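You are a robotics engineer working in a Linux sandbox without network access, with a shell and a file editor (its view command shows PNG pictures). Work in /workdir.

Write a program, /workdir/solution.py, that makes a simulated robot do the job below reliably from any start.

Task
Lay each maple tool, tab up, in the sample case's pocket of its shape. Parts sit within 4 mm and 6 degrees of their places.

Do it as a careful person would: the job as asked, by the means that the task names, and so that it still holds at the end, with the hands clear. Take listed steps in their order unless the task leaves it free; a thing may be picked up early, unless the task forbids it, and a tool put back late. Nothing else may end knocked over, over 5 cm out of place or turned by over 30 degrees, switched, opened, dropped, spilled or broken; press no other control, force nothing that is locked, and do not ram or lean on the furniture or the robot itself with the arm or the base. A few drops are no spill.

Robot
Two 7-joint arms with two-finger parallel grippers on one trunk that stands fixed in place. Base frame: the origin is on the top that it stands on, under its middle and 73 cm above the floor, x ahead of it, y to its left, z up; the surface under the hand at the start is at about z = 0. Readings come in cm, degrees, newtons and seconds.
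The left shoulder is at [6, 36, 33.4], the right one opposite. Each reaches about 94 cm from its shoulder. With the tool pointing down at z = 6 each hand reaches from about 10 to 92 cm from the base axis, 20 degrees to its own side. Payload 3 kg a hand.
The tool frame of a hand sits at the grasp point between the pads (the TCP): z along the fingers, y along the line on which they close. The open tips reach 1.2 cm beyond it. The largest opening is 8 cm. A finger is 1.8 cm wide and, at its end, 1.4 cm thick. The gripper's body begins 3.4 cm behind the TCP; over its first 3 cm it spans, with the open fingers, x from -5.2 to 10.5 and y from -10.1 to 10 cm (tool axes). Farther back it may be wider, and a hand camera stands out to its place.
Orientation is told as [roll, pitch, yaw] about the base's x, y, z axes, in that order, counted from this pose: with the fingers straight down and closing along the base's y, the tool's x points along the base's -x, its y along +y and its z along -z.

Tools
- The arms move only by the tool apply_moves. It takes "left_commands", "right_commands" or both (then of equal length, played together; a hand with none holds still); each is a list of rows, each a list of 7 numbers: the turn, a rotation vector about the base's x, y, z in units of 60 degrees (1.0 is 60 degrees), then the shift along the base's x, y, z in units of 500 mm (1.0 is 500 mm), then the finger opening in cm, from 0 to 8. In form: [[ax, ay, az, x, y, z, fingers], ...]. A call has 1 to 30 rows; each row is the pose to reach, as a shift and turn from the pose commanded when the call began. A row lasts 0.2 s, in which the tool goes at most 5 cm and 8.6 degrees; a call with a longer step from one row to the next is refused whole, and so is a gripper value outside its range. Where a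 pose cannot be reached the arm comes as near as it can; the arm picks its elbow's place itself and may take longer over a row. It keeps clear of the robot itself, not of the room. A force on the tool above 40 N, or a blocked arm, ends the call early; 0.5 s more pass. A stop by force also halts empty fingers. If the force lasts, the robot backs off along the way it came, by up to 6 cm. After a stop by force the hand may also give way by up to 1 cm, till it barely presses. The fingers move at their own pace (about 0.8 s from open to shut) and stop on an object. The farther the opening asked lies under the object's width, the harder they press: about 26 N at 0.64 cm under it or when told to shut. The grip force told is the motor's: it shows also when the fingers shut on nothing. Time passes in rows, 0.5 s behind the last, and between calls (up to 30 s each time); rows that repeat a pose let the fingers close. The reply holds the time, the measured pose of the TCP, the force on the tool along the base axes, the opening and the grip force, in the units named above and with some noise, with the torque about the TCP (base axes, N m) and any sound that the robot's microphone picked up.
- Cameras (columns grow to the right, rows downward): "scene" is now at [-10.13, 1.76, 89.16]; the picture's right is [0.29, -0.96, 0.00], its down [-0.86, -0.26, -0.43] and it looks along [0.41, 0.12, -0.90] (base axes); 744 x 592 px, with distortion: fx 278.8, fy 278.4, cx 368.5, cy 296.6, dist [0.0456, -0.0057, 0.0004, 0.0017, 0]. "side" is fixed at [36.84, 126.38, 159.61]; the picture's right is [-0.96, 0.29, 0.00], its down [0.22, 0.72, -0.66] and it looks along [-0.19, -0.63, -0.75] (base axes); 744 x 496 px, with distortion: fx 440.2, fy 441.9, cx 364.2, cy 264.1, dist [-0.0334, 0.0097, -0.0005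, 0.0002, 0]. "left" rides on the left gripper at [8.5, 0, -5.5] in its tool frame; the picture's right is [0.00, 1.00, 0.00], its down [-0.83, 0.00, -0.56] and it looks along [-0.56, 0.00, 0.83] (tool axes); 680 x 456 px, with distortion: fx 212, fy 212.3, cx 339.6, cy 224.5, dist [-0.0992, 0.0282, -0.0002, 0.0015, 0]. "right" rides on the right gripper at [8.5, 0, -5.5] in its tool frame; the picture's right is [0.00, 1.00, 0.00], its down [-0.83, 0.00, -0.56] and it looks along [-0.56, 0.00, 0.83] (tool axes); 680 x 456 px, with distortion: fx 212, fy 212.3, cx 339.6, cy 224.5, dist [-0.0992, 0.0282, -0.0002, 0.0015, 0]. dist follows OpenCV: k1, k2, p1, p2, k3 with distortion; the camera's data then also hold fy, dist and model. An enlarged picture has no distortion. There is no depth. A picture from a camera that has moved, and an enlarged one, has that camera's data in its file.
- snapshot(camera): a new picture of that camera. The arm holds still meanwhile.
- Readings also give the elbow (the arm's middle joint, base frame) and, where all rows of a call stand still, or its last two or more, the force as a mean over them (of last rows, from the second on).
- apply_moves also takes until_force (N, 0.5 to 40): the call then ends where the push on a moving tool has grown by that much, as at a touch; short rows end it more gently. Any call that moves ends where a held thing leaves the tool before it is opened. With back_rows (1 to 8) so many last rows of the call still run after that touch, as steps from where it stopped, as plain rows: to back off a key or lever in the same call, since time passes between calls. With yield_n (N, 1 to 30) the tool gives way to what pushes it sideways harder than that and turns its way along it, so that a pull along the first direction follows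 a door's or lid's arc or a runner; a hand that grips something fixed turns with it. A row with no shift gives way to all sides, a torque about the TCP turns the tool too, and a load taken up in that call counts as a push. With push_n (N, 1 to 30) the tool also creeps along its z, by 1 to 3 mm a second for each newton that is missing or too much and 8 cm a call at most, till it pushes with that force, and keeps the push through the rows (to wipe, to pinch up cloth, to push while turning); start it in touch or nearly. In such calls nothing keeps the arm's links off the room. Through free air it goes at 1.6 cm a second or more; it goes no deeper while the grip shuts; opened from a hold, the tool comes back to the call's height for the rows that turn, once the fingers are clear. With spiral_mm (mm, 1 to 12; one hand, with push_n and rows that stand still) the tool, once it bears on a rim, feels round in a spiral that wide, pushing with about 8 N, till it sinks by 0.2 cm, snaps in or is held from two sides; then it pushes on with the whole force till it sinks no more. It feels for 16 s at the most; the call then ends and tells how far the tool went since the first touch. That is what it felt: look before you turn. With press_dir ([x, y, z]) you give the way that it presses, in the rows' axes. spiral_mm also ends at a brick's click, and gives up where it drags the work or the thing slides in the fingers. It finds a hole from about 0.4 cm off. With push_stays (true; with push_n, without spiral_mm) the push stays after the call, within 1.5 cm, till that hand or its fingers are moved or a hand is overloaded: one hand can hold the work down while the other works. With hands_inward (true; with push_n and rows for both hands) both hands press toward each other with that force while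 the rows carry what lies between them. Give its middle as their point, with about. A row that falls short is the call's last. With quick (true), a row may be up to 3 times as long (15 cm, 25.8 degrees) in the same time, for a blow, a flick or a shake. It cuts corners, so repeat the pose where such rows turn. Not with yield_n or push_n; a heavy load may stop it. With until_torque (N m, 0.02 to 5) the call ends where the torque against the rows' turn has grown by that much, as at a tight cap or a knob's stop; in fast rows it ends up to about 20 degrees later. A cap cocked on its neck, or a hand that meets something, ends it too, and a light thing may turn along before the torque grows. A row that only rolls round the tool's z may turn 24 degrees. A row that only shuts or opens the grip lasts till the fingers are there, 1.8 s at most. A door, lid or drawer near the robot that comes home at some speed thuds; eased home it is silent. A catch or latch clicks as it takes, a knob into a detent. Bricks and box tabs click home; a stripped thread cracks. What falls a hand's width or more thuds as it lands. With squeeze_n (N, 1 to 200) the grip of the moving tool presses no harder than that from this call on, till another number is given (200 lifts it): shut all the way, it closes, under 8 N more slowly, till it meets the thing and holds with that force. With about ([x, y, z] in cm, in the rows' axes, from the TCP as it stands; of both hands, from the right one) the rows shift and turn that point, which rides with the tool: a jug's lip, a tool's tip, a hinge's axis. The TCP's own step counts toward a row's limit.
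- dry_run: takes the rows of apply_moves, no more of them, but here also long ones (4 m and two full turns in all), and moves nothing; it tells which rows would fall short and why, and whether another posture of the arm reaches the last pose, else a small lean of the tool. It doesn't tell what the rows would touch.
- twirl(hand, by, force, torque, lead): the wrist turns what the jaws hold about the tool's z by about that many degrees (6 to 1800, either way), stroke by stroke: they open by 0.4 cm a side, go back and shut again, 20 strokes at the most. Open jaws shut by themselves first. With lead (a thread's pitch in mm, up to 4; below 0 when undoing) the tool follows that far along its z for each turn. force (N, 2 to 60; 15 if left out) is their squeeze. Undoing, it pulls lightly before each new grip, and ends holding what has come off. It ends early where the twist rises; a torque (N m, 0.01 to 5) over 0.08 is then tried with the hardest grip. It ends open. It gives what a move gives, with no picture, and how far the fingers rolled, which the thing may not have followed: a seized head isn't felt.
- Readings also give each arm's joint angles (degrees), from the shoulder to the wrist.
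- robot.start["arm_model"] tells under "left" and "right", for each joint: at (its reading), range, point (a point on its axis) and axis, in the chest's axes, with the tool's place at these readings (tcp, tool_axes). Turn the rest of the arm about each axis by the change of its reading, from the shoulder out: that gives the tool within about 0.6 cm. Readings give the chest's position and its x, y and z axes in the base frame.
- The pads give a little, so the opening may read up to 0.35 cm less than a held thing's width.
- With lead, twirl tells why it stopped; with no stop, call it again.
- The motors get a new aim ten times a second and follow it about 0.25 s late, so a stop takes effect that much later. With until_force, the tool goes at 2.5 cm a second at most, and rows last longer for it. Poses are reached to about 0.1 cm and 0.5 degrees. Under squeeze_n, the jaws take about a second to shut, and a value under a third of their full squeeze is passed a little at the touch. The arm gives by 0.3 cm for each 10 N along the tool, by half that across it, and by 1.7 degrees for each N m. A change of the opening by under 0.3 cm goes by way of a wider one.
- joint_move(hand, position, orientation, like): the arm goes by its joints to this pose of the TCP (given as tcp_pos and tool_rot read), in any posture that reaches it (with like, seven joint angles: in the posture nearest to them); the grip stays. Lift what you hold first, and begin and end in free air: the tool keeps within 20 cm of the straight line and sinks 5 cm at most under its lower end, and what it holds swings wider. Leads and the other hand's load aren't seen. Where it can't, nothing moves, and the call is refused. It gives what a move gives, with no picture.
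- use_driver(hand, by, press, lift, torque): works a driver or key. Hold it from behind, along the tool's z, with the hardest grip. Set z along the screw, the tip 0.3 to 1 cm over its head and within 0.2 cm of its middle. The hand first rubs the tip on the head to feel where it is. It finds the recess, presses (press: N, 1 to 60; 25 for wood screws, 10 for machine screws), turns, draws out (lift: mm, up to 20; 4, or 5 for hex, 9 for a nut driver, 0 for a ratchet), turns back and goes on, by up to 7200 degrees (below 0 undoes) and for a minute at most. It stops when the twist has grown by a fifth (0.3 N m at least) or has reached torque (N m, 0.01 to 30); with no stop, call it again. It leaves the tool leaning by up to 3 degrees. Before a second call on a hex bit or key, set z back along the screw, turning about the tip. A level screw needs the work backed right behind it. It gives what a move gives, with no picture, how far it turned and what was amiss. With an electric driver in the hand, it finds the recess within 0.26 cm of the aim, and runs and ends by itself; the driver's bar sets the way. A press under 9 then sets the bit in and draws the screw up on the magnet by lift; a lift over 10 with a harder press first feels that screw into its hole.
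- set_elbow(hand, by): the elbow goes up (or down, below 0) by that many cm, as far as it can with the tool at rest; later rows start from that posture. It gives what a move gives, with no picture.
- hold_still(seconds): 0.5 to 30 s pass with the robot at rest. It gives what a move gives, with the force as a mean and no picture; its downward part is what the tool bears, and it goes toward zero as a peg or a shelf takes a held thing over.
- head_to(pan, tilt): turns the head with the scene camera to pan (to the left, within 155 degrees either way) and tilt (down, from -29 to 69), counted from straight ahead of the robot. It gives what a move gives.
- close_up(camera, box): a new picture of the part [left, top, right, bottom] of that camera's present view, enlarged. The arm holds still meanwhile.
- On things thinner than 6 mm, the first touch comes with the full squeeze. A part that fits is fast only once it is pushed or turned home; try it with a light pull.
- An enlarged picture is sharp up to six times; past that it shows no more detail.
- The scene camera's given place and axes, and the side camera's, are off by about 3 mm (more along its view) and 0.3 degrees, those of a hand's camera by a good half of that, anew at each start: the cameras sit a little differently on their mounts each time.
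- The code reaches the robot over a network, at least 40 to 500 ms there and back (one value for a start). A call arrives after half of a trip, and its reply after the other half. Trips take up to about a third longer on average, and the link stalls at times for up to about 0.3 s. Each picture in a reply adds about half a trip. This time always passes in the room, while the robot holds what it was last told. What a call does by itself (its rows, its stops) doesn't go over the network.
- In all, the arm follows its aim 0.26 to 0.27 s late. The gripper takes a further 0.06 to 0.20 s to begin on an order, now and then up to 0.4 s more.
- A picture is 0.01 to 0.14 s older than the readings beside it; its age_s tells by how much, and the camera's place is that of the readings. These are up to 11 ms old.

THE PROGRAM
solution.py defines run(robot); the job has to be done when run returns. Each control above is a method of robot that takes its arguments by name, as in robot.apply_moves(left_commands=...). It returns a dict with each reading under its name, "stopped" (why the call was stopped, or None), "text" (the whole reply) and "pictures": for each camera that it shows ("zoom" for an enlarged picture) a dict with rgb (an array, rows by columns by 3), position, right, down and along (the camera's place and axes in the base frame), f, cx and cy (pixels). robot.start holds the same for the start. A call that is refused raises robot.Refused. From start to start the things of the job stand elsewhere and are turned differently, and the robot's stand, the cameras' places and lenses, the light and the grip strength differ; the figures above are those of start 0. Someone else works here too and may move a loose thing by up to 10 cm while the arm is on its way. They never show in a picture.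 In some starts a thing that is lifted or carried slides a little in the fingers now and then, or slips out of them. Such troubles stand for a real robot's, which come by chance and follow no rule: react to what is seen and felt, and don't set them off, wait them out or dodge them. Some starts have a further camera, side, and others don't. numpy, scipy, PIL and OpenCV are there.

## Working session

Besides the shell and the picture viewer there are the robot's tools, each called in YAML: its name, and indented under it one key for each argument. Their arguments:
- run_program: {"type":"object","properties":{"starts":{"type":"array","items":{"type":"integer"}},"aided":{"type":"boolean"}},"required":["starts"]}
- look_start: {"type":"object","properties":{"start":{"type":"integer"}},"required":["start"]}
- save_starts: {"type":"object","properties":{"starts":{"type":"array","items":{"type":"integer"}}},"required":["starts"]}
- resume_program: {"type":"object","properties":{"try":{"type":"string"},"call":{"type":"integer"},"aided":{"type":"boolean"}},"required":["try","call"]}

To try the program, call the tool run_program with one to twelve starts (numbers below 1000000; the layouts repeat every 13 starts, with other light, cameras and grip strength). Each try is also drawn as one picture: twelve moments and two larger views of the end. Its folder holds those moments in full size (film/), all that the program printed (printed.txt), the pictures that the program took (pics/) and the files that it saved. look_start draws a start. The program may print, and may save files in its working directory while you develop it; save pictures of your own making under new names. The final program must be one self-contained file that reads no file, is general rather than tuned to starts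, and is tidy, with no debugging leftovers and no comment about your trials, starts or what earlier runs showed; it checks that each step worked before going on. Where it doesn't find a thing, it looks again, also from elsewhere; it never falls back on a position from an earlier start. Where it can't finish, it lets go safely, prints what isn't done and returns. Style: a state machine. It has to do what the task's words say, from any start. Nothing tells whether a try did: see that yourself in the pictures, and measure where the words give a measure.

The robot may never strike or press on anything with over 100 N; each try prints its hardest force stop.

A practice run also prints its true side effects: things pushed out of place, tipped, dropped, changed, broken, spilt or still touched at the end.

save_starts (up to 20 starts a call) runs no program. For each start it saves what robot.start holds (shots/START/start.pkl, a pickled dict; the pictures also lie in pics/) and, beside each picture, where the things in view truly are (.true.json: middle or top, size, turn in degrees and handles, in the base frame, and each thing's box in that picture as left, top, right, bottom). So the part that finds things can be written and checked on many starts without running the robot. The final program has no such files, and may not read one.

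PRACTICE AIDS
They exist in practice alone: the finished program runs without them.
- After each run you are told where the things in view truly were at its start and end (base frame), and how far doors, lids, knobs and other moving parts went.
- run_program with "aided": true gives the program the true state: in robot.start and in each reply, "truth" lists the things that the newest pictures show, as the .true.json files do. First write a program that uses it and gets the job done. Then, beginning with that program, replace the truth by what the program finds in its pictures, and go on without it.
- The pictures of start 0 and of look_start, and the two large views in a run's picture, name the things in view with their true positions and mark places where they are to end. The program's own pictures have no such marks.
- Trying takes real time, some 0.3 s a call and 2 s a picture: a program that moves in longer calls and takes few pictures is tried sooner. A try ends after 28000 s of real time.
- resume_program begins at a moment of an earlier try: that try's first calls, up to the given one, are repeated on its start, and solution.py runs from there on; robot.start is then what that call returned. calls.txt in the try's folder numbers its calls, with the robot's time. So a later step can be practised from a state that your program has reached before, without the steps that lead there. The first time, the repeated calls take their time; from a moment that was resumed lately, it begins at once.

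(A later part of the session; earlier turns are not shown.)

```bash
cd /workdir && cat src/45_look.py src/55_scene.py src/58_observer.py; cat dev/devrun.py dev/spy.py 2>/dev/null | head -150; ls dev; cat solution.py
```

```text
# ---------------------------------------------------------------- choosing where to look from

def viewpoints(robot, space, targets, distances, slants, count=150):
    """Free postures, drawn at random, in which the hand's camera looks at one of the target points."""
    hand, rng = space.arm.hand, robot.rng
    spheres = hand_spheres(robot.jaws[hand])
    cameras = np.array([shift(*targets[rng.integers(len(targets))]) @ turn(z=rng.uniform(0, 360))
                        @ turn(y=rng.uniform(*slants)) @ shift(z=rng.uniform(*distances))
                        @ turn(x=180) @ turn(z=rng.uniform(0, 360)) @ turn(x=-20) for _ in range(count)])
    poses = cameras @ inverse(robot.mounts[hand])
    poses = poses[(space.hand_clearance(poses, spheres) > 2.5) & (poses[:, 2, 3] > 7)]
    joints, owners = space.arm.postures(poses)
    effort = np.linalg.norm((joints - robot.joints(hand)) * ROUTE_WEIGHTS, axis=1) / 60 + strain(joints)
    order = np.argsort(effort)
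    order = order[space.clearance(joints[order], spheres) > 2] if len(order) else order
    order = order[np.sort(np.unique(owners[order], return_index=True)[1])]
    return joints[order], effort[order]


def in_sight_from(robot, hand, joints, points, boxes):
    """Which points the hand's camera would see in this posture."""
    lens = robot.lens(hand, ARMS[hand].tcp(joints))
    spheres = ARMS[hand].cover(joints, hand_spheres(robot.jaws[hand], camera=False))
    seen = lens.frames(points, border=30)
    seen[seen] = ~hidden(lens.eye, points[seen], boxes, spheres)
    return seen


# ---------------------------------------------------------------- what is known of the table

class Scene:
    """The case, the leaflet, the tools that have been found, and the places that are worth a look."""

    def __init__(self):
        self.case = self.leaflet = None
        self.tools, self.seated, self.puzzles = {}, set(), []
        (left, front), (right, back) = TABLE_LOW + 1, TABLE_HIGH
        self.cells = np.mgrid[left:right:2, front:back:2, 0:1].reshape(3, -1).T
        self.cells[(np.abs(self.cells[:, :2]) < CASE_HALF).all(1), 2] = FOAM_TOP
        self.curiosity = np.ones(len(self.cells))

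    @property
    def missing(self):
        return [shape for shape in SHAPES if shape not in self.tools]

    def put_case(self, case):
        for shape in self.seated:
            self.tools[shape] = case @ inverse(self.case) @ self.tools[shape]
        self.case = case

    def seats(self, shape):
        return [self.case @ seat for seat in shape.seats]

    def furniture(self):
        wall = Box(self.case, [-300, TABLE_HIGH[1], 0], [300, TABLE_HIGH[1] + 30, 200])
        return case_boxes(self.case) + [wall] + (leaflet_boxes(self.leaflet) if self.leaflet is not None else [])

    def boxes(self, without=None, margin=0.1):
        return self.furniture() + [box for shape, pose in self.tools.items() if shape is not without
                                   for box in shape.boxes(pose, margin)]

    def litter(self, ceiling):
        """Boxes over the table and the foam, where a tool may lie unknown, but no higher than the ceiling."""
        return [Box(self.case, [*TABLE_LOW, -5], [*TABLE_HIGH, min(TAB_TOP, ceiling)]),
                Box(self.case, [*-CASE_HALF, -5], [*CASE_HALF, min(FOAM_TOP + TAB_TOP + 1.5, ceiling)])]

    def over_case(self, points):
        return (np.abs(place(inverse(self.case), points)[..., :2]) < CASE_HALF - CASE_RIM).all(-1)

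    def ground(self, view, pixels):
        """Where the rays through these pixels meet the foam or the table; not a number if they miss both."""
        foam, table = view.on_level(pixels, FOAM_TOP), view.on_level(pixels, 0)
        local = place(inverse(self.case), table)[:, :2]
        table[((local < TABLE_LOW - 3) | (local > TABLE_HIGH + 3)).any(1)] = np.nan
        return np.where(self.over_case(foam)[:, None], foam, table)

    def stray_wood(self, view):
        """Where the picture shows wood that no known tool accounts for."""
        known = np.zeros(view.wood.shape, np.uint8)
        for shape, pose in self.tools.items():
            if view.frames(place(pose, shape.edge_points), border=-20).any():
                mask = draw_shape(shape, lambda points: view.project(place(pose, points)), view.size)
                margin = (0.3 if shape in self.seated else 0.7) * view.scale(pose[:3, 3]) + 1
                known |= cv2.distanceTransform(1 - mask, cv2.DIST_L2, 3) < margin
        return (view.wood > 0.6) & (known == 0)

    def patches(self, view):
        return wood_patches(view.among(self.furniture()), self.stray_wood(view), self.ground)

    def spots(self):
        return place(self.case, self.cells) + 0.5 * UP

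    def note(self, shape, pose, seated=False):
        self.tools[shape] = pose
        (self.seated.add if seated else self.seated.discard)(shape)
        if not self.missing:
            self.curiosity[:], self.puzzles = 0, []

    def lose(self, shape, point):
        """Forget where a tool is; it is likely to be near this point."""
        self.tools.pop(shape, None)
        self.seated.discard(shape)
        distances = np.linalg.norm((self.spots() - point)[:, :2], axis=1)
        self.curiosity = np.maximum(self.curiosity, (distances < 18) + 2 * (distances < 9))


# ---------------------------------------------------------------- looking for things

def block(middle, half):
    """The corners of a block."""
    return middle + np.array(list(itertools.product((-1, 1), repeat=3))) * half


def parallax(a, b, point):
    """The angle between the lines of sight from two cameras to a point."""
    return np.degrees(np.arccos(np.clip(unit(a[:3, 3] - point) @ unit(b[:3, 3] - point), -1, 1)))


class Observer:
    """Looks with the cameras and keeps the scene up to date."""

    def __init__(self, robot, scene):
        self.robot, self.scene = robot, scene

    def case_close_up(self, lens, case, boxes=()):
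        return self.robot.close_up("scene", lens, place(case, block(FOAM_TOP * UP, (20, 15, 0))), boxes)

    def tool_close_up(self, hand, shape, pose):
        points = place(pose, shape.corners)
        frame = block((points.min(0) + points.max(0)) / 2, np.ptp(points, axis=0) / 2 + 0.4)
        return self.robot.close_up(hand, self.robot.lens(hand), frame, self.scene.boxes(without=shape))

    def spot_close_up(self, camera, lens, point):
        return self.robot.close_up(camera, lens, block(point + 1.5 * UP, (9, 9, 1.5)), self.scene.boxes(margin=0.2))

    def locate_case(self, view):
        """Look for the case in a view from the head. Tells whether it was found."""
        guess = spot_case(view, self.scene.seated)
        case, _, agreement = fit_rim([self.case_close_up(view, guess)], POCKET_RIMS, guess)
        if agreement > CASE_AGREEMENT:
            self.scene.put_case(case)
        return agreement > CASE_AGREEMENT

    def locate_leaflet(self, view):
        guess = spot_leaflet(view, self.scene.case)
        frame = place(guess @ LEAFLET_BOARD, block(15 * UP, (25, 0, 19)))
        close = self.robot.close_up("scene", view, frame, case_boxes(self.scene.case))
        pose, _, agreement = fit_rim([close], LEAFLET_RIM, guess, ROUGH * [3, 3, 0.1, 1, 1, 3],
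                                     reaches=(2.5, 1.5, 0.8, 0.4))
        if agreement > 0.3:
            self.scene.leaflet = pose

    def confirm_seated(self, views, shape):
        """Note the tool as seated if the views show it down in its pocket. Tells whether they do."""
        seat = self.scene.seats(shape)[0]
        match = fit_shape([view.among(self.scene.boxes(without=shape)) for view in views], shape.sunk(), seat)
        distance, angle = apart(match.pose, seat)
        seated = match.good(seen=0.25) and distance < 0.28 and angle < 4
        if seated:
            self.scene.note(shape, seat, seated=True)
        return seated

    def patch_near(self, view, point, reach):
        return next((patch for patch in self.scene.patches(view)
                     if np.linalg.norm((patch - point)[:, :2], axis=1).min() < reach), None)

    def identify_flat(self, views, patch):
        """Note the tool that a patch of wood in the last view belongs to, if it lies flat on the table or in its
        pocket. Tells whether it does."""
        scene, middle = self.scene, patch.mean(0)
        if scene.over_case(middle):
            return any(self.confirm_seated(views, shape) for shape in scene.missing
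                       if np.linalg.norm(scene.seats(shape)[0][:3, 3] - middle) < 8)
        matches = [fit_shape(views, shape, pose) for shape, pose in flat_poses(views[-1], patch, SHAPES, 6)]
        best = max(matches, key=lambda match: match.score, default=None)
        if best is None or not best.good(seen=0.55):
            return False
        scene.note(best.shape, best.pose)
        return True

    def identify_stray(self, views, point):
        """Note the missing tool that the views show near a point, however it lies. Tells whether there is one."""
        scene, carving = self.scene, Carving(point)
        for view in views:
            carving.add(view, scene.stray_wood(view))
        matches = [fit_shape(views, shape, pose, FREE, WIDE_REACHES)
                   for shape in scene.missing for pose in carving.poses(shape, 8, self.robot.rng)]
        best = max(matches, key=lambda match: match.score, default=None)
        if best is None or not best.good(seen=0.3, agreement=0.72):
            return False
        pose = best.pose
        for level in (0, FOAM_TOP):
            if slant(pose) < 4 and abs(pose[2, 3] - level) < 0.3:
                pose = shift(*pose[:2, 3], level) @ turn(z=heading(pose))
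        seats = [seat for seat in scene.seats(best.shape) if np.less(apart(pose, seat), (0.35, 4)).all()]
        scene.note(best.shape, seats[0] if seats else pose, seated=bool(seats))
        return True

    def look(self, camera):
        """Find the tools in this camera's sight that are not accounted for."""
        scene, tried = self.scene, []
        view = self.robot.snapshot(camera, [])
        while len(tried) < 3 * len(SHAPES):
            points = [patch.mean(0) for patch in scene.patches(view) if view.scale(patch[0]) > 2]
            points = [point for point in points if all(np.linalg.norm(point - old) > 1.5 for old in tried)]
            if not points:
                break
            tried.append(points[0])
            close = self.spot_close_up(camera, view, points[0])
            patch = self.patch_near(close, points[0], 3)
            if patch is not None and not self.identify_flat([close], patch) and scene.missing:
                scene.puzzles = [old for old in scene.puzzles if np.linalg.norm(old - points[0]) > 5] + points[:1]
        spots = scene.spots()
        scene.curiosity[view.among(scene.boxes(margin=0.7)).sees(spots) & (view.scale(spots) > 2)] = 0

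    def viewpoint(self, hands, points, weights, distances, slants, earlier=()):
        """The hand and posture that show most of the weighted points, unlike the earlier views; or None."""
        robot, boxes, options = self.robot, self.scene.boxes(), []
        targets = points[robot.rng.choice(len(points), 100, p=weights / weights.sum())]
        for hand in hands:
            for joints, effort in zip(*viewpoints(robot, Space(hand, boxes), targets, distances, slants)):
                camera = robot.lens(hand, ARMS[hand].tcp(joints)).pose
                novelty = min([2, *(np.hypot(parallax(camera, view.pose, points.mean(0)) / 25,
                                             apart(camera, view.pose)[1] / 150) for view in earlier)]) ** 2
                worth = weights[in_sight_from(robot, hand, joints, points, boxes)].sum() * novelty
                options.append((worth / (8 + effort), hand, joints))
        worth, hand, joints = max(options, key=lambda option: option[0], default=(0, None, None))
        return (hand, joints) if worth > 0 else None
"""dev wrapper round the real job: logs truth beside the estimates and keeps the views"""
import pickle,time,traceback,lib
from lib import *
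from spy import Spy
np.set_printoptions(precision=2,suppress=True,linewidth=170)
def tpose(t): return shift(*t['centre'][:2],t['foot_top_z'][0] if t.get('tilt',0)<2 else t['centre'][2]-1.75)@turn(z=t['yaw'])
def err(a,b): d,r=difference(b,a);return np.r_[d,r]
def go(link,keep=True,setup=None):
    link=Spy(link);J=Job(link);R=J.robot;T=link.T;out=[]
    orig=R.view
    def view(camera,picture,boxes):
        v=orig(camera,picture,boxes);v.idx=len(out);v.call=link.n
        pic={k:x for k,x in picture.items() if k!='rgb'};pic['jpg']=cv2.imencode('.png',picture['rgb'])[1] if keep else None
        out.append(dict(tag=J.tag,call=link.n,hand=camera,pic=pic,carrier=v.carrier,mount=v.mount,spheres=v.spheres,truth=dict(T),
            held=J.held,shape=J.transfer and J.transfer.shape.name,case=J.scene.case,leaflet=J.scene.leaflet,tools={s.name:p for s,p in J.scene.tools.items()},fits=[]))
        return v
    R.view=view
    fs=lib.fit_shape
    def fit(views,shape,pose,spread=LYING,*a,**k):
        m=fs(views,shape,pose,spread,*a,**k);t=T.get('maple '+shape.name)
        out[views[-1].idx]['fits'].append((shape.name,pose,m.pose,m.agreement,m.seen))
        if J.tag not in('survey','search','look','examine') or m.good(.45):
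            link.note('fit',shape.name,'view',views[-1].idx,'SINK' if spread is SINKING else 'FREE' if spread is FREE else '',f'ag {m.agreement:.2f} seen {m.seen:.2f} moved',err(m.pose,pose),*(('err',err(m.pose,tpose(t)),'tilt',t.get('tilt')) if t else ()))
        return m
    lib.fit_shape=fit
    fr=lib.fit_rim
    def rim(views,r,pose,*a,**k):
        p,m,g=fr(views,r,pose,*a,**k);link.note('rim',len(r),p[:3,3],round(heading(p),2),'mount',err(m,views[0].mount),round(g,2));return p,m,g
    lib.fit_rim=rim
    mv=R.move
    def move(hand,poses,*a,**k):
        q=ARMS[hand].follow(R.joints(hand),poses)[0][0,-1] if len(poses)>5 else None
        mv(hand,poses,*a,**k)
        if q is not None: link.note('drift',(R.joints(hand)-q).round(1),'elbow',np.linalg.norm(np.diff(ARMS[hand].frames([q,R.joints(hand)])[:,4,:3,3],axis=0)).round(1))
    R.move=move
    def wrap(obj,name):
        f=getattr(obj,name)
        def g(*a,**k):
            old=J.tag;J.tag=name;t0=time.process_time();tr=J.transfer
            if name!='look': link.note('STATE',name,tr.shape.name if tr else '')
            try: r=f(*a,**k)
            except Setback as e: link.note('SETBACK',name,e);raise
            finally:
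                if name=='look': J.tag=old
            if J.transfer is not tr and J.transfer:
                tr=J.transfer;link.note('PLAN',tr.shape.name,tr.hand,'w',round(tr.grasp.width,1),'gcost',round(tr.grasp.cost,1),'slant',round(180-slant(tr.grasp.pose)),'to',tr.target[:3,3],tr.posture.round(),'level' if tr.path is not None else 'JOINTS','cpu',round(time.process_time()-t0,1))
            if name=='look': link.note('missing',[s.name for s in J.scene.missing],'puzzles',[p.round(1) for p in J.scene.puzzles])
            return r
        g.__name__=name;setattr(obj,name,g)
    J.tag=''
    for n in STATES:
        if hasattr(J,n): wrap(J,n)
    wrap(J.observer,'look')
    if setup: setup(J,link)
    try: J.run()
    except Exception: traceback.print_exc(file=link.f);link.f.flush();print(traceback.format_exc())
    link.note('cpu',time.process_time())
    pickle.dump(out,open('out.pkl','wb'))
STATES='clear_view find_case calibrate survey search choose approach grasp carry seat set_down release recover inspect retire report examine take_back let_go right drag'.split()
import pickle,numpy as np,time
class Spy:
    """dev wrapper: logs calls, keeps pictures and truth"""
    def __init__(s,link):
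        s._l=link;s.Refused=link.Refused;s.start=link.start;s.f=open('log.txt','w');s.T={};s.n=0;s.pics=[];s.limit=900;s._u(link.start)
    def _u(s,r):
        for t in r.get('truth',[]): s.T[t['name']]=t
    def note(s,*a): print('   #',*a,file=s.f,flush=True)
    def __getattr__(s,name):
        fn=getattr(s._l,name)
        def call(**k):
            h=k.get('hand') or k.get('camera') or ('left' if 'left_commands' in k else 'right')
            a={}
            for x,v in k.items():
                if x.endswith('commands'): a['rows']=len(v);a['last']=(np.array(v[-1])*[60,60,60,50,50,50,1]).round(2).tolist()
                elif x not in('hand','camera'): a[x]=np.round(v,1).tolist()
            try: r=fn(**k)
            except s.Refused as e:
                print('REFUSED',name,h,a,e,file=s.f,flush=True);raise
            if name=='dry_run': print('dry',h,a,r['text'][:300].replace('\n','|'),file=s.f,flush=True);return r
            s.n+=1;s._u(r)
            if s.n>s.limit: raise RuntimeError('dev call limit')
            o=[r.get(h+x) for x in('_tcp_pos','_tool_rot','_joint angles','_gripper_width','_force')] if h in('left','right') else []
            extra=[l for l in r['text'].split('\n') if l and not l.startswith(('left_','right_','t:','chest','head pan'))] if name not in('snapshot','close_up') else ''
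            print(s.n,r.get('t'),name,h,a,'->',*o,r.get('stopped') or '',extra or '',file=s.f,flush=True)
            return r
        return call
__pycache__
build.py
calib.pkl
calib.py
cam.py
dbg.py
devrun.py
ed.py
feas.py
g2.py
g3.py
geo.py
hard.py
hard2.py
keep.pkl
kin0.py
lg.py
lib.py
mot.py
outl.py
ov.py
p2.py
prof.py
r.txt
r1.txt
r2.txt
selfc.py
slides.py
spy.py
sum.py
t1.py
t10.py
t11.py
t2.py
t3.py
t4.py
t5.py
t6.py
t7.py
t8.py
t9.py
tabs.py
tbias.py
tcase.py
tfit.py
tleaf.py
tper.py
trec.py
import sys; sys.path.insert(0,'/workdir/dev')
import devrun
def run(link): devrun.go(link)
```

```bash
cd /workdir && python dev/build.py && cat dev/feas.py dev/sum.py dev/build.py && cat dev/t11.py | head -50
```

```text
from cam import *
from lib import *
import time,sys
np.set_printoptions(precision=1,suppress=True,linewidth=150)
S={s.name:s for s in SHAPES}
def tpose(t): return shift(*t['centre'][:2])@turn(z=t['yaw'])
LEAF={0:(63.8,-22.6,-91),3:(65.9,-24.6,-90),4:(64,-45,-90),5:(61.8,-48.2,-91),8:(64,-45,-90),9:(65,-42.1,-90),11:(64,-45,-90)}
def world(s):
    T=truth(s);sc=Scene();sc.case=tpose(T['sample case'])
    l=T.get('leaflet');x,y,a=(*l['centre'][:2],l['yaw']) if l else LEAF[s]
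    sc.leaflet=shift(x,y)@turn(z=a)@shift(0,-9.65)
    sc.tools={sh:tpose(T['maple '+sh.name]) for sh in SHAPES}
    return sc
if __name__=='__main__':
  rng=np.random.default_rng(0)
  for s in map(int,sys.argv[1:]):
    sc=world(s)
    for sh in SHAPES:
      for k in range(4):
        t0=time.time();p=sc.tools[sh];P=Planner(sc,sh,[],rng);tr=P.plan();tm=round(time.time()-t0,1)
        if tr is None: print(s,sh.name,p[:2,3],round(heading(p)),'NONE',tm,flush=True);break
        c=P.cost(tr)
        if c>7 or not tr.to_pocket or k or tr.path is None: print(s,sh.name,p[:2,3],round(heading(p)),tr.hand,round(tr.grasp.cost,1),round(c,1),tr.posture.round(),'' if tr.to_pocket else 'stage','JOINTS' if tr.path is None else '',tr.target[:2,3],tm,flush=True)
        sc.tools[sh]=tr.target
        if tr.to_pocket: break
      sc.tools[sh]=sc.seats(sh)[0]
"""summary of runs: python sum.py RUN..."""
import sys,re,glob
for pat in sys.argv[1:]:
  for d in sorted(glob.glob(f'/workdir/runs/{pat}*')):
    print('==',d.split('/')[-1]);n=0;last=''
    for l in open(d+'/log.txt'):
        m=re.match(r'(\d+) ',l)
        if m: n=int(m.group(1))
        if re.search(r'PLAN|SETBACK|REFUSED|# cpu|Error',l):
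            l=re.sub(r' +',' ',l.strip()).replace('# ','').replace('; the commanded pose is now the measured one','')
            if 'REFUSED' in l: l='REFUSED '+re.sub(r".*'like': ",'',l)[:60]
            if 'PLAN' in l and '4.62' in l and 'level' in l: l=' '.join(l.split(' to ')[:1])
            if l!=last: print(n,l[:170])
            last=l
import glob,sys
def text(): return ''.join(open(f).read() for f in sorted(glob.glob('/workdir/src/*.py')))
if __name__=='__main__':
    open('/workdir/dev/lib.py','w').write(text())
    if len(sys.argv)>1: open('/workdir/solution.py','w').write(text())
"""recognition of tipped tools in logged views"""
from ov import *
import time
def scene_of(o):
    sc=Scene();sc.case=o['case'];sc.leaflet=o['leaflet'];sc.tools={S[n]:p for n,p in o['tools'].items()};sc.seated={s for s,p in sc.tools.items() if abs(p[2,3]-4.62)<.1};return sc
rng=np.random.default_rng(0)
for run,name,groups in (('014_start18','angle key',[(123,124,125,126),(129,130,131,132),(135,136,137,138)]),('014_start21','pocket level',None),('014_start23','angle key',[(160,161,162,163),(165,166,167,168)])):
    O=load(run)
    if groups is None:
        ex=[i for i,o in enumerate(O) if o['tag']=='examine' and o['truth']['maple '+name]['tilt']>80];groups=[ex[0:4],ex[4:8]]
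    for g in groups:
        sc=scene_of(O[g[0]]);t=O[g[0]]['truth']['maple '+name];C=Carving(np.array(t['centre'])+[2,-2,0]);views=[];sh=S[name]
        for i in g:
            t0=time.time();v=mkview(O[i],sc.boxes());views.append(v);C.add(v,sc.stray_wood(v))
            if len(views)<2: continue
            P=C.poses(sh,6,rng);t1=time.time();M=[fit_shape(views,sh,p,FREE,WIDE_REACHES) for p in P];b=max(M,key=lambda m:m.score)
            mid=np.r_[(sh.outline.min(0)+sh.outline.max(0))/2,1.75]
            print(run,i,len(views),'err',place(b.pose,mid)-t['centre'],'tilt',round(slant(b.pose)),t['tilt'],'yaw',round(heading(b.pose)),t['yaw'],[(round(m.agreement,2),round(m.seen,2)) for m in M[:4]],M.index(b) if 0 else [m is b for m in M].index(True),round(t1-t0,1),round(time.time()-t1,1))
```

run_program:
  starts: [14,18,21,23]
  aided: true

```text
start 14: the program ran to its end; ended at 1087 s after 560 calls; force stops 0; side effects: none; picture: runs/015_start14/film.png
truly, at the start (base frame, cm): maple open spanner middle [21.9, -36.5, 1.8], turned 150.0 degrees; maple mallet middle [4.6, 20.1, 1.8], turned -108.0 degrees; maple stubby driver middle [11.6, -50.9, 1.8], turned -120.0 degrees; maple tape measure middle [18.6, 29.6, 1.8], turned 45.0 degrees; maple pliers middle [35.6, -40.7, 1.8], turned -93.0 degrees; maple ring spanner middle [19.5, 16.9, 1.8], turned -31.0 degrees; maple plumb bob middle [35.0, 33.4, 1.8], turned 85.0 degrees; maple dusting brush middle [52.8, -25.3, 1.8], turned -55.0 degrees; maple magnifier middle [36.8, -59.6, 1.8], turned -59.0 degrees; maple clamp middle [14.2, -3.1, 1.8], turned 96.0 degrees; maple try square middle [41.9, 14.9, 1.8], turned -79.0 degrees; maple angle key middle [24.1, -51.1, 1.8], turned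 -122.0 degrees; maple pocket level middle [59.0, -4.3, 1.8], turned -92.0 degrees; sample case lid middle [51.9, -10.0, 18.5], turned to 102.0 degrees (shut 0.0, open 102.0); sample case middle [32.5, -10.0, 3.2], turned -90.0 degrees; sample case latch middle [18.0, -10.0, 3.7], turned to 125.0 degrees (shut 0.0, open 125.0)
truly, at the end (base frame, cm): maple open spanner middle [41.8, -1.6, 6.4], turned -90.0 degrees; maple mallet middle [40.8, -19.1, 6.4], turned -90.0 degrees; maple stubby driver middle [37.6, -0.2, 6.4], turned -90.0 degrees; maple tape measure middle [35.5, -10.1, 6.4], turned -90.0 degrees; maple pliers middle [34.6, -19.9, 6.4], turned -90.0 degrees; maple ring spanner middle [33.8, 0.0, 6.4], turned -90.0 degrees; maple plumb bob middle [31.0, -9.6, 6.4], turned -90.0 degrees; maple dusting brush middle [52.8, -25.3, 1.8], turned -55.0 degrees; maple magnifier middle [28.8, 1.0, 6.4], turned -90.0 degrees; maple clamp middle [26.4, -10.5, 6.4], turned -90.0 degrees; maple try square middle [25.6, -20.8, 6.4], turned -90.0 degrees; maple angle key middle [23.9, 0.5, 6.4], turned -90.0 degrees; maple pocket level middle [23.7, -18.7, 6.4], turned -90.0 degrees
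truly, parts that move: sample case lid turns from 0 (shut) to 102 (open) degrees: 102 at the start, 102 to 102 on the way, 102 at the end; sample case latch turns from 0 (shut) to 125 (open) degrees: 125 at the start, 125 to 125 on the way, 125 at the end
The stubby driver is in its pocket.
carry: the right arm was stopped: stopped (right hand): the held thing left the tool; the commanded pose is now the measured one
The mallet is in its pocket.
The open spanner is in its pocket.
The ring spanner is in its pocket.
carry: the right hand was stopped: stopped in row 18 (right hand): the held thing left the tool; the commanded pose is now the measured one
carry: the left hand was stopped: stopped in row 15 (left hand): the held thing left the tool; the commanded pose is now the measured one
The pliers is in its pocket.
The tape measure is in its pocket.
The magnifier is in its pocket.
The plumb bob is in its pocket.
The clamp is in its pocket.
The pocket level is not where it was.
The pocket level is in its pocket.
The angle key is in its pocket.
The try square is in its pocket.
Not in the case: dusting brush.

start 18: the program ran to its end; ended at 1089 s after 628 calls; force stops 0; side effects: none; picture: runs/015_start18/film.png
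truly, at the start (base frame, cm): maple open spanner middle [24.5, -34.5, 1.8], turned 113.0 degrees; maple mallet middle [5.3, 22.1, 1.8], turned -143.0 degrees; maple stubby driver middle [33.2, -35.1, 1.8], turned -101.0 degrees; maple tape measure middle [26.3, 48.3, 1.8], turned -117.0 degrees; maple pliers middle [33.0, -52.6, 1.8], turned -32.0 degrees; maple ring spanner middle [52.6, 18.1, 1.8], turned 176.0 degrees; maple plumb bob middle [23.0, 34.1, 1.8], turned 173.0 degrees; maple dusting brush middle [1.9, -20.4, 1.8], turned 139.0 degrees; maple magnifier middle [8.9, -60.2, 1.8], turned 179.0 degrees; maple clamp middle [34.7, 38.2, 1.8], turned -86.0 degrees; maple try square middle [31.1, 23.3, 1.8], turned -89.0 degrees; maple angle key middle [20.0, -53.1, 1.8], turned 108.0 degrees; maple pocket level middle [53.4, 26.8, 1.8], turned -110.0 degrees; sample case lid middle [46.9, -5.0, 18.5], turned to 102.0 degrees (shut 0.0, open 102.0); sample case middle [27.5, -5.0, 3.2], turned -90.0 degrees
truly, at the end (base frame, cm): maple open spanner middle [36.8, 3.2, 6.4], turned -90.0 degrees; maple mallet middle [35.9, -13.9, 6.4], turned -90.0 degrees; maple stubby driver middle [32.5, 4.9, 6.4], turned -90.0 degrees; maple tape measure middle [30.5, -5.0, 6.4], turned -90.0 degrees; maple pliers middle [29.4, -14.9, 6.4], turned -90.0 degrees; maple ring spanner middle [28.7, 5.0, 6.4], turned -90.0 degrees; maple plumb bob middle [26.1, -4.8, 6.4], turned -90.0 degrees; maple dusting brush middle [25.1, -15.6, 6.4], turned -89.0 degrees; maple magnifier middle [23.5, 6.1, 6.4], turned -91.0 degrees; maple clamp middle [21.5, -5.5, 6.4], turned -90.0 degrees; maple try square middle [20.6, -15.8, 6.4], turned -90.0 degrees; maple angle key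 middle [19.0, 5.6, 6.4], turned -91.0 degrees; maple pocket level middle [18.6, -14.0, 6.4], turned -90.0 degrees
truly, parts that move: sample case lid turns from 0 (shut) to 102 (open) degrees: 102 at the start, 102 to 102 on the way, 102 at the end; sample case latch turns from 0 (shut) to 125 (open) degrees: 125 at the start, 125 to 125 on the way, 125 at the end
The stubby driver is in its pocket.
carry: the right hand was stopped: stopped in row 16 (right hand): the held thing left the tool; the commanded pose is now the measured one
carry: the left hand was stopped: stopped in row 14 (left hand): the held thing left the tool; the commanded pose is now the measured one
The mallet is in its pocket.
The open spanner is in its pocket.
The ring spanner is in its pocket.
The pliers is in its pocket.
The tape measure is in its pocket.
The magnifier is in its pocket.
The plumb bob is in its pocket.
The clamp is in its pocket.
approach: the right arm found no way to [  3. -22.   7.]
approach: the right arm found no way to [  3. -22.   7.]
The dusting brush is in its pocket.
The pocket level is in its pocket.
The angle key is in its pocket.
The try square is in its pocket.
All tools are in their pockets.

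start 21: the program ran to its end; ended at 794 s after 502 calls; force stops 0; side effects: none; picture: runs/015_start21/film.png
truly, at the start (base frame, cm): maple open spanner middle [11.9, -21.5, 1.8], turned -78.0 degrees; maple mallet middle [21.7, 45.8, 1.8], turned 3.0 degrees; maple stubby driver middle [41.3, -47.3, 1.8], turned -53.0 degrees; maple tape measure middle [5.6, 23.0, 1.8], turned 4.0 degrees; maple pliers middle [38.6, -31.1, 1.8], turned -71.0 degrees; maple ring spanner middle [31.1, 28.5, 1.8], turned 85.0 degrees; maple plumb bob middle [42.3, 23.6, 1.8], turned -8.0 degrees; maple dusting brush middle [22.7, -25.8, 1.8], turned -124.0 degrees; maple magnifier middle [19.5, -50.6, 1.8], turned 78.0 degrees; maple clamp middle [45.7, 34.5, 1.8], turned 91.0 degrees; maple try square middle [48.6, 47.1, 1.8], turned 159.0 degrees; maple angle key middle [19.6, -36.9, 1.8], turned -63.0 degrees; maple pocket level middle [17.5, 24.1, 1.8], turned -35.0 degrees; sample case lid middle [51.9, 0.0, 18.5], turned to 102.0 degrees (shut 0.0, open 102.0); sample case middle [32.5, 0.0, 3.2], turned -90.0 degrees; sample case latch middle [17.9, 0.0, 3.7], turned to 125.0 degrees (shut 0.0, open 125.0)
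truly, at the end (base frame, cm): maple open spanner middle [41.7, 8.3, 6.4], turned -90.0 degrees; maple mallet middle [40.9, -8.9, 6.4], turned -90.0 degrees; maple stubby driver middle [37.5, 9.7, 6.4], turned -90.0 degrees; maple tape measure middle [35.5, 0.0, 6.4], turned -90.0 degrees; maple pliers middle [34.4, -10.0, 6.4], turned -90.0 degrees; maple ring spanner middle [33.7, 9.9, 6.4], turned -90.0 degrees; maple plumb bob middle [31.0, 0.4, 6.4], turned -90.0 degrees; maple dusting brush middle [30.3, -10.4, 6.4], turned -90.0 degrees; maple magnifier middle [28.7, 11.2, 6.4], turned -90.0 degrees; maple clamp middle [26.5, -0.4, 6.4], turned -89.0 degrees; maple try square middle [25.5, -10.8, 6.4], turned -90.0 degrees; maple angle key middle [24.0, 10.5, 6.4], turned -90.0 degrees; maple pocket level middle [23.5, -8.8, 6.4], turned 90.0 degrees
truly, parts that move: sample case lid turns from 0 (shut) to 102 (open) degrees: 102 at the start, 102 to 102 on the way, 102 at the end; sample case latch turns from 0 (shut) to 125 (open) degrees: 125 at the start, 125 to 125 on the way, 125 at the end
The stubby driver is in its pocket.
The mallet is in its pocket.
The open spanner is not where it was.
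The open spanner is in its pocket.
The ring spanner is in its pocket.
The pliers is in its pocket.
The tape measure is in its pocket.
The magnifier is in its pocket.
The plumb bob is in its pocket.
The clamp is in its pocket.
The dusting brush is in its pocket.
The pocket level is in its pocket.
The angle key is in its pocket.
The try square is in its pocket.
All tools are in their pockets.

start 23: the program ran to its end; ended at 842 s after 494 calls; force stops 0; side effects: none; picture: runs/015_start23/film.png
truly, at the start (base frame, cm): maple open spanner middle [14.0, -1.9, 1.8], turned -95.0 degrees; maple mallet middle [22.3, 46.4, 1.8], turned -19.0 degrees; maple stubby driver middle [2.5, -15.2, 1.8], turned -71.0 degrees; maple tape measure middle [24.9, 59.0, 1.8], turned 48.0 degrees; maple pliers middle [32.8, -9.7, 1.8], turned -27.0 degrees; maple ring spanner middle [2.8, 53.5, 1.8], turned 158.0 degrees; maple plumb bob middle [51.8, 65.9, 1.8], turned -21.0 degrees; maple dusting brush middle [43.6, -6.8, 1.8], turned -74.0 degrees; maple magnifier middle [38.2, -21.6, 1.8], turned 101.0 degrees; maple clamp middle [36.8, 54.6, 1.8], turned -113.0 degrees; maple try square middle [46.4, 48.2, 1.8], turned -85.0 degrees; maple angle key middle [34.1, -31.2, 1.8], turned 162.0 degrees; maple pocket level middle [37.9, 67.8, 1.8], turned 129.0 degrees; sample case lid middle [51.9, 20.0, 18.5], turned to 102.0 degrees (shut 0.0, open 102.0); leaflet middle [65.8, -13.0, 13.3], turned -89.0 degrees; sample case middle [32.5, 20.0, 3.2], turned -90.0 degrees
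truly, at the end (base frame, cm): maple open spanner middle [41.7, 28.1, 6.4], turned -90.0 degrees; maple mallet middle [40.8, 11.2, 6.4], turned -90.0 degrees; maple stubby driver middle [37.7, 29.9, 6.4], turned -89.0 degrees; maple tape measure middle [35.4, 20.1, 6.4], turned -90.0 degrees; maple pliers middle [34.4, 10.1, 6.4], turned -90.0 degrees; maple ring spanner middle [33.6, 29.9, 6.4], turned -90.0 degrees; maple plumb bob middle [31.0, 20.3, 6.4], turned -90.0 degrees; maple dusting brush middle [30.2, 9.5, 6.4], turned -90.0 degrees; maple magnifier middle [28.7, 30.9, 6.4], turned -91.0 degrees; maple clamp middle [26.4, 19.7, 6.4], turned -90.0 degrees; maple try square middle [25.6, 9.2, 6.4], turned -90.0 degrees; maple angle key middle [23.8, 30.4, 6.4], turned -90.0 degrees; maple pocket level middle [23.6, 11.1, 6.4], turned -90.0 degrees
truly, parts that move: sample case lid turns from 0 (shut) to 102 (open) degrees: 102 at the start, 102 to 102 on the way, 102 at the end; sample case latch turns from 0 (shut) to 125 (open) degrees: 125 at the start, 125 to 125 on the way, 125 at the end
approach: the left arm found no way to [  1. -13.   7.]
The stubby driver is in its pocket.
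The mallet is in its pocket.
The open spanner is in its pocket.
The ring spanner is in its pocket.
The pliers is in its pocket.
The tape measure is in its pocket.
The plumb bob is in its pocket.
The clamp is in its pocket.
The dusting brush is in its pocket.
The pocket level is in its pocket.
The try square is in its pocket.
All tools are in their pockets.
```

```bash
cd /workdir && python dev/sum.py 015 | cut -c1-190
```

```text
== 015_start14
88 PLAN stubby driver right w 4.0 gcost 7.2 slant 50 to [ 13.45 -62.02 0. ] [-45. 5. -2. 168. -15. 57. -3.] level cpu 0.3
103 PLAN stubby driver right w 4.0 gcost 3.8 slant 10
124 PLAN mallet right w 0.8 gcost 1.7 slant 20 to [ 12.44 -62.93 0. ] [ 82. 26. 4. 131. -64. 7. 75.] JOINTS cpu 5.0
136 SETBACK carry the right arm was stopped: stopped (right hand): the held thing left the tool
149 PLAN mallet right w 0.8 gcost 3.4 slant 20 to [ 9.48 10.89 0. ] [ 62. 27. 24. 131. -75. 15. 83.] level cpu 2.1
166 PLAN mallet right w 4.0 gcost 3.0 slant 0
186 PLAN open spanner right w 0.8 gcost 4.2 slant 50 to [ 25.03 -65.66 0. ] [-16. 6. 2. 165. 14. 58. 3.] level cpu 1.5
201 PLAN open spanner right w 0.8 gcost 1.7 slant 20 to [ 13.55 -65.76 0. ] [-73. 7. 16. 158. -58. 26. -37.] level cpu 1.4
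217 PLAN open spanner right w 0.8 gcost 1.7 slant 20 to [ 17.84 -65.81 0. ] [-71. 4. -3. 159. -11. 35. -10.] level cpu 1.9
231 PLAN open spanner right w 4.0 gcost 6.3 slant 40
250 PLAN ring spanner right w 0.8 gcost 0.0 slant 0
271 PLAN pliers right w 0.8 gcost 1.7 slant 20
284 SETBACK carry the right hand was stopped: stopped in row 18 (right hand): the held thing left the tool
295 PLAN pliers left w 0.8 gcost 0.8 slant 10
307 SETBACK carry the left hand was stopped: stopped in row 15 (left hand): the held thing left the tool
320 PLAN pliers left w 0.8 gcost 0.8 slant 10
343 PLAN tape measure left w 2.6 gcost 7.2 slant 50
363 PLAN magnifier right w 0.8 gcost 0.0 slant 0
391 PLAN plumb bob right w 0.8 gcost 0.0 slant 0
410 PLAN clamp left w 3.5 gcost 5.6 slant 10
434 PLAN pocket level left w 0.8 gcost 10.2 slant 60 to [39.56 32.03 0. ] [-4. 55. 31. 96. 49. 50. 50.] level cpu 20.1
445 PLAN pocket level left w 0.8 gcost 10.5 slant 58 to [35.51 36.32 0. ] [-1. 52. 26. 95. 47. 54. 48.] level cpu 19.1
459 PLAN pocket level left w 0.8 gcost 1.7 slant 20
479 PLAN angle key right w 3.4 gcost 5.5 slant 30
501 PLAN try square left w 0.8 gcost 0.0 slant 0
539 cpu 179.373214831
== 015_start18
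83 PLAN stubby driver left w 4.0 gcost 3.8 slant 10
105 PLAN mallet right w 4.0 gcost 8.9 slant 50 to [ 36.86 -33.62 0. ] [ 84. 26. 3. 128. 118. 32. 29.] level cpu 3.1
122 SETBACK carry the right hand was stopped: stopped in row 16 (right hand): the held thing left the tool
133 PLAN mallet right w 0.8 gcost 1.7 slant 20 to [ 38.96 -35.77 0. ] [ -1. 3. -6. 162. -24. 33. -19.] level cpu 13.9
148 PLAN mallet left w 4.0 gcost 3.8 slant 10
164 SETBACK carry the left hand was stopped: stopped in row 14 (left hand): the held thing left the tool
176 PLAN mallet left w 0.8 gcost 0.0 slant 0 to [ 38.27 -33.47 0. ] [ 54. 59. 18. 69. -19. 55. 89.] level cpu 1.1
194 PLAN mallet left w 4.0 gcost 5.5 slant 30
219 PLAN open spanner left w 4.0 gcost 7.2 slant 30
240 PLAN ring spanner left w 4.0 gcost 5.6 slant 10
264 PLAN pliers right w 3.1 gcost 4.7 slant 20
290 PLAN tape measure left w 0.8 gcost 2.5 slant 30
313 PLAN magnifier right w 3.2 gcost 5.5 slant 30
338 PLAN plumb bob right w 0.8 gcost 5.1 slant 40
357 PLAN clamp left w 3.5 gcost 4.7 slant 20
395 PLAN dusting brush right w 0.8 gcost 4.2 slant 50 to [ 36.71 -51.02 0. ] [119. 4. -2. 169. -20. 56. -3.] JOINTS cpu 19.0
410 REFUSED [119.4, 3.9, -2.1, 169.2, -19.8, 56.4, -3.2]} it found no wa
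410 SETBACK approach the right arm found no way to [ 3. -22. 7.]
426 PLAN dusting brush right w 0.8 gcost 4.2 slant 50 to [ 35.48 -36.77 0. ] [ 98. 4. 18. 169. -22. 57. -2.] JOINTS cpu 22.0
434 REFUSED [98.1, 4.2, 18.4, 169.1, -21.7, 57.0, -1.8]} it found no way
434 SETBACK approach the right arm found no way to [ 3. -22. 7.]
448 PLAN dusting brush left w 2.1 gcost 3.9 slant 3 to [ 34.2 -39.56 0. ] [-13. -68. 109. 121. 80. 66. 11.] JOINTS cpu 10.0
473 PLAN dusting brush right w 3.0 gcost 6.4 slant 20
498 PLAN pocket level left w 0.8 gcost 0.0 slant 0
536 PLAN angle key right w 0.8 gcost 2.5 slant 30
572 PLAN try square left w 0.8 gcost 0.8 slant 10
604 cpu 127.23879891
== 015_start21
74 PLAN stubby driver right w 4.0 gcost 3.0 slant 0
92 PLAN mallet left w 4.0 gcost 7.2 slant 50 to [28.67 46.89 0. ] [-43. 6. -10. 165. 37. 58. 6.] level cpu 1.2
111 PLAN mallet left w 4.0 gcost 7.2 slant 50
133 PLAN open spanner right w 0.8 gcost 4.5 slant 10 to [ 35.82 -54.9 0. ] [ 99. 11. -1. 163. 151. -18. 25.] JOINTS cpu 13.7
147 PLAN open spanner right w 0.8 gcost 4.2 slant 30 to [ 41.38 -54.36 0. ] [ 86. -3. -3. 168. -13. 44. -6.] level cpu 0.5
166 PLAN open spanner right w 4.0 gcost 3.8 slant 10
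189 PLAN ring spanner right w 0.8 gcost 0.0 slant 0
209 PLAN pliers left w 0.8 gcost 0.0 slant 0
237 PLAN tape measure left w 2.6 gcost 8.9 slant 50
256 PLAN magnifier right w 3.2 gcost 7.2 slant 50
279 PLAN plumb bob right w 0.8 gcost 1.8 slant 0
303 PLAN clamp right w 3.5 gcost 3.0 slant 0
306 REFUSED [58.6, 45.5, 11.2, 30.4, -10.6, 37.0, 55.8]} it found no way
345 PLAN dusting brush left w 0.8 gcost 2.6 slant 10
372 PLAN pocket level right w 0.8 gcost 9.1 slant 17
412 PLAN angle key right w 3.4 gcost 7.2 slant 50 to [ 31.21 -44.74 0. ] [ 13. 5. -2. 167. -14. 57. -3.] level cpu 0.8
429 PLAN angle key right w 0.8 gcost 2.5 slant 30
451 PLAN try square left w 0.8 gcost 0.0 slant 0
485 cpu 67.264826123
== 015_start23
83 PLAN stubby driver left w 4.0 gcost 7.2 slant 50 to [10.39 71.88 0. ] [159. 51. -52. 118. -0. 60. -53.] JOINTS cpu 58.8
84 SETBACK approach the left arm found no way to [ 1. -13. 7.]
91 PLAN stubby driver left w 4.0 gcost 6.3 slant 40 to [ 4.61 71.04 0. ] [159. 47. -54. 123. 6. 53. -58.] JOINTS cpu 37.0
122 PLAN stubby driver left w 4.0 gcost 3.8 slant 10
142 PLAN mallet left w 4.0 gcost 7.2 slant 50 to [12.7 71.81 0. ] [-50. 9. 4. 160. 22. 60. 6.] level cpu 0.5
157 PLAN mallet left w 4.0 gcost 3.0 slant 0
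177 PLAN open spanner left w 4.0 gcost 3.0 slant 0 to [12.65 -8.06 0. ] [ 51. 10. 23. 157. -17. 14. -94.] level cpu 7.6
192 PLAN open spanner left w 4.0 gcost 3.8 slant 10
212 PLAN ring spanner left w 0.8 gcost 4.2 slant 50
238 PLAN pliers left w 0.8 gcost 0.0 slant 0
261 PLAN tape measure left w 0.8 gcost 2.5 slant 30
285 PLAN magnifier right w 0.8 gcost 1.7 slant 20
323 PLAN plumb bob left w 0.8 gcost 2.5 slant 30
341 PLAN clamp left w 3.5 gcost 5.5 slant 30
365 PLAN dusting brush right w 0.8 gcost 0.0 slant 0
392 PLAN pocket level left w 0.8 gcost 1.7 slant 20
417 PLAN angle key right w 0.8 gcost 4.2 slant 30
450 PLAN try square left w 0.8 gcost 2.5 slant 30
478 cpu 166.690611545
```

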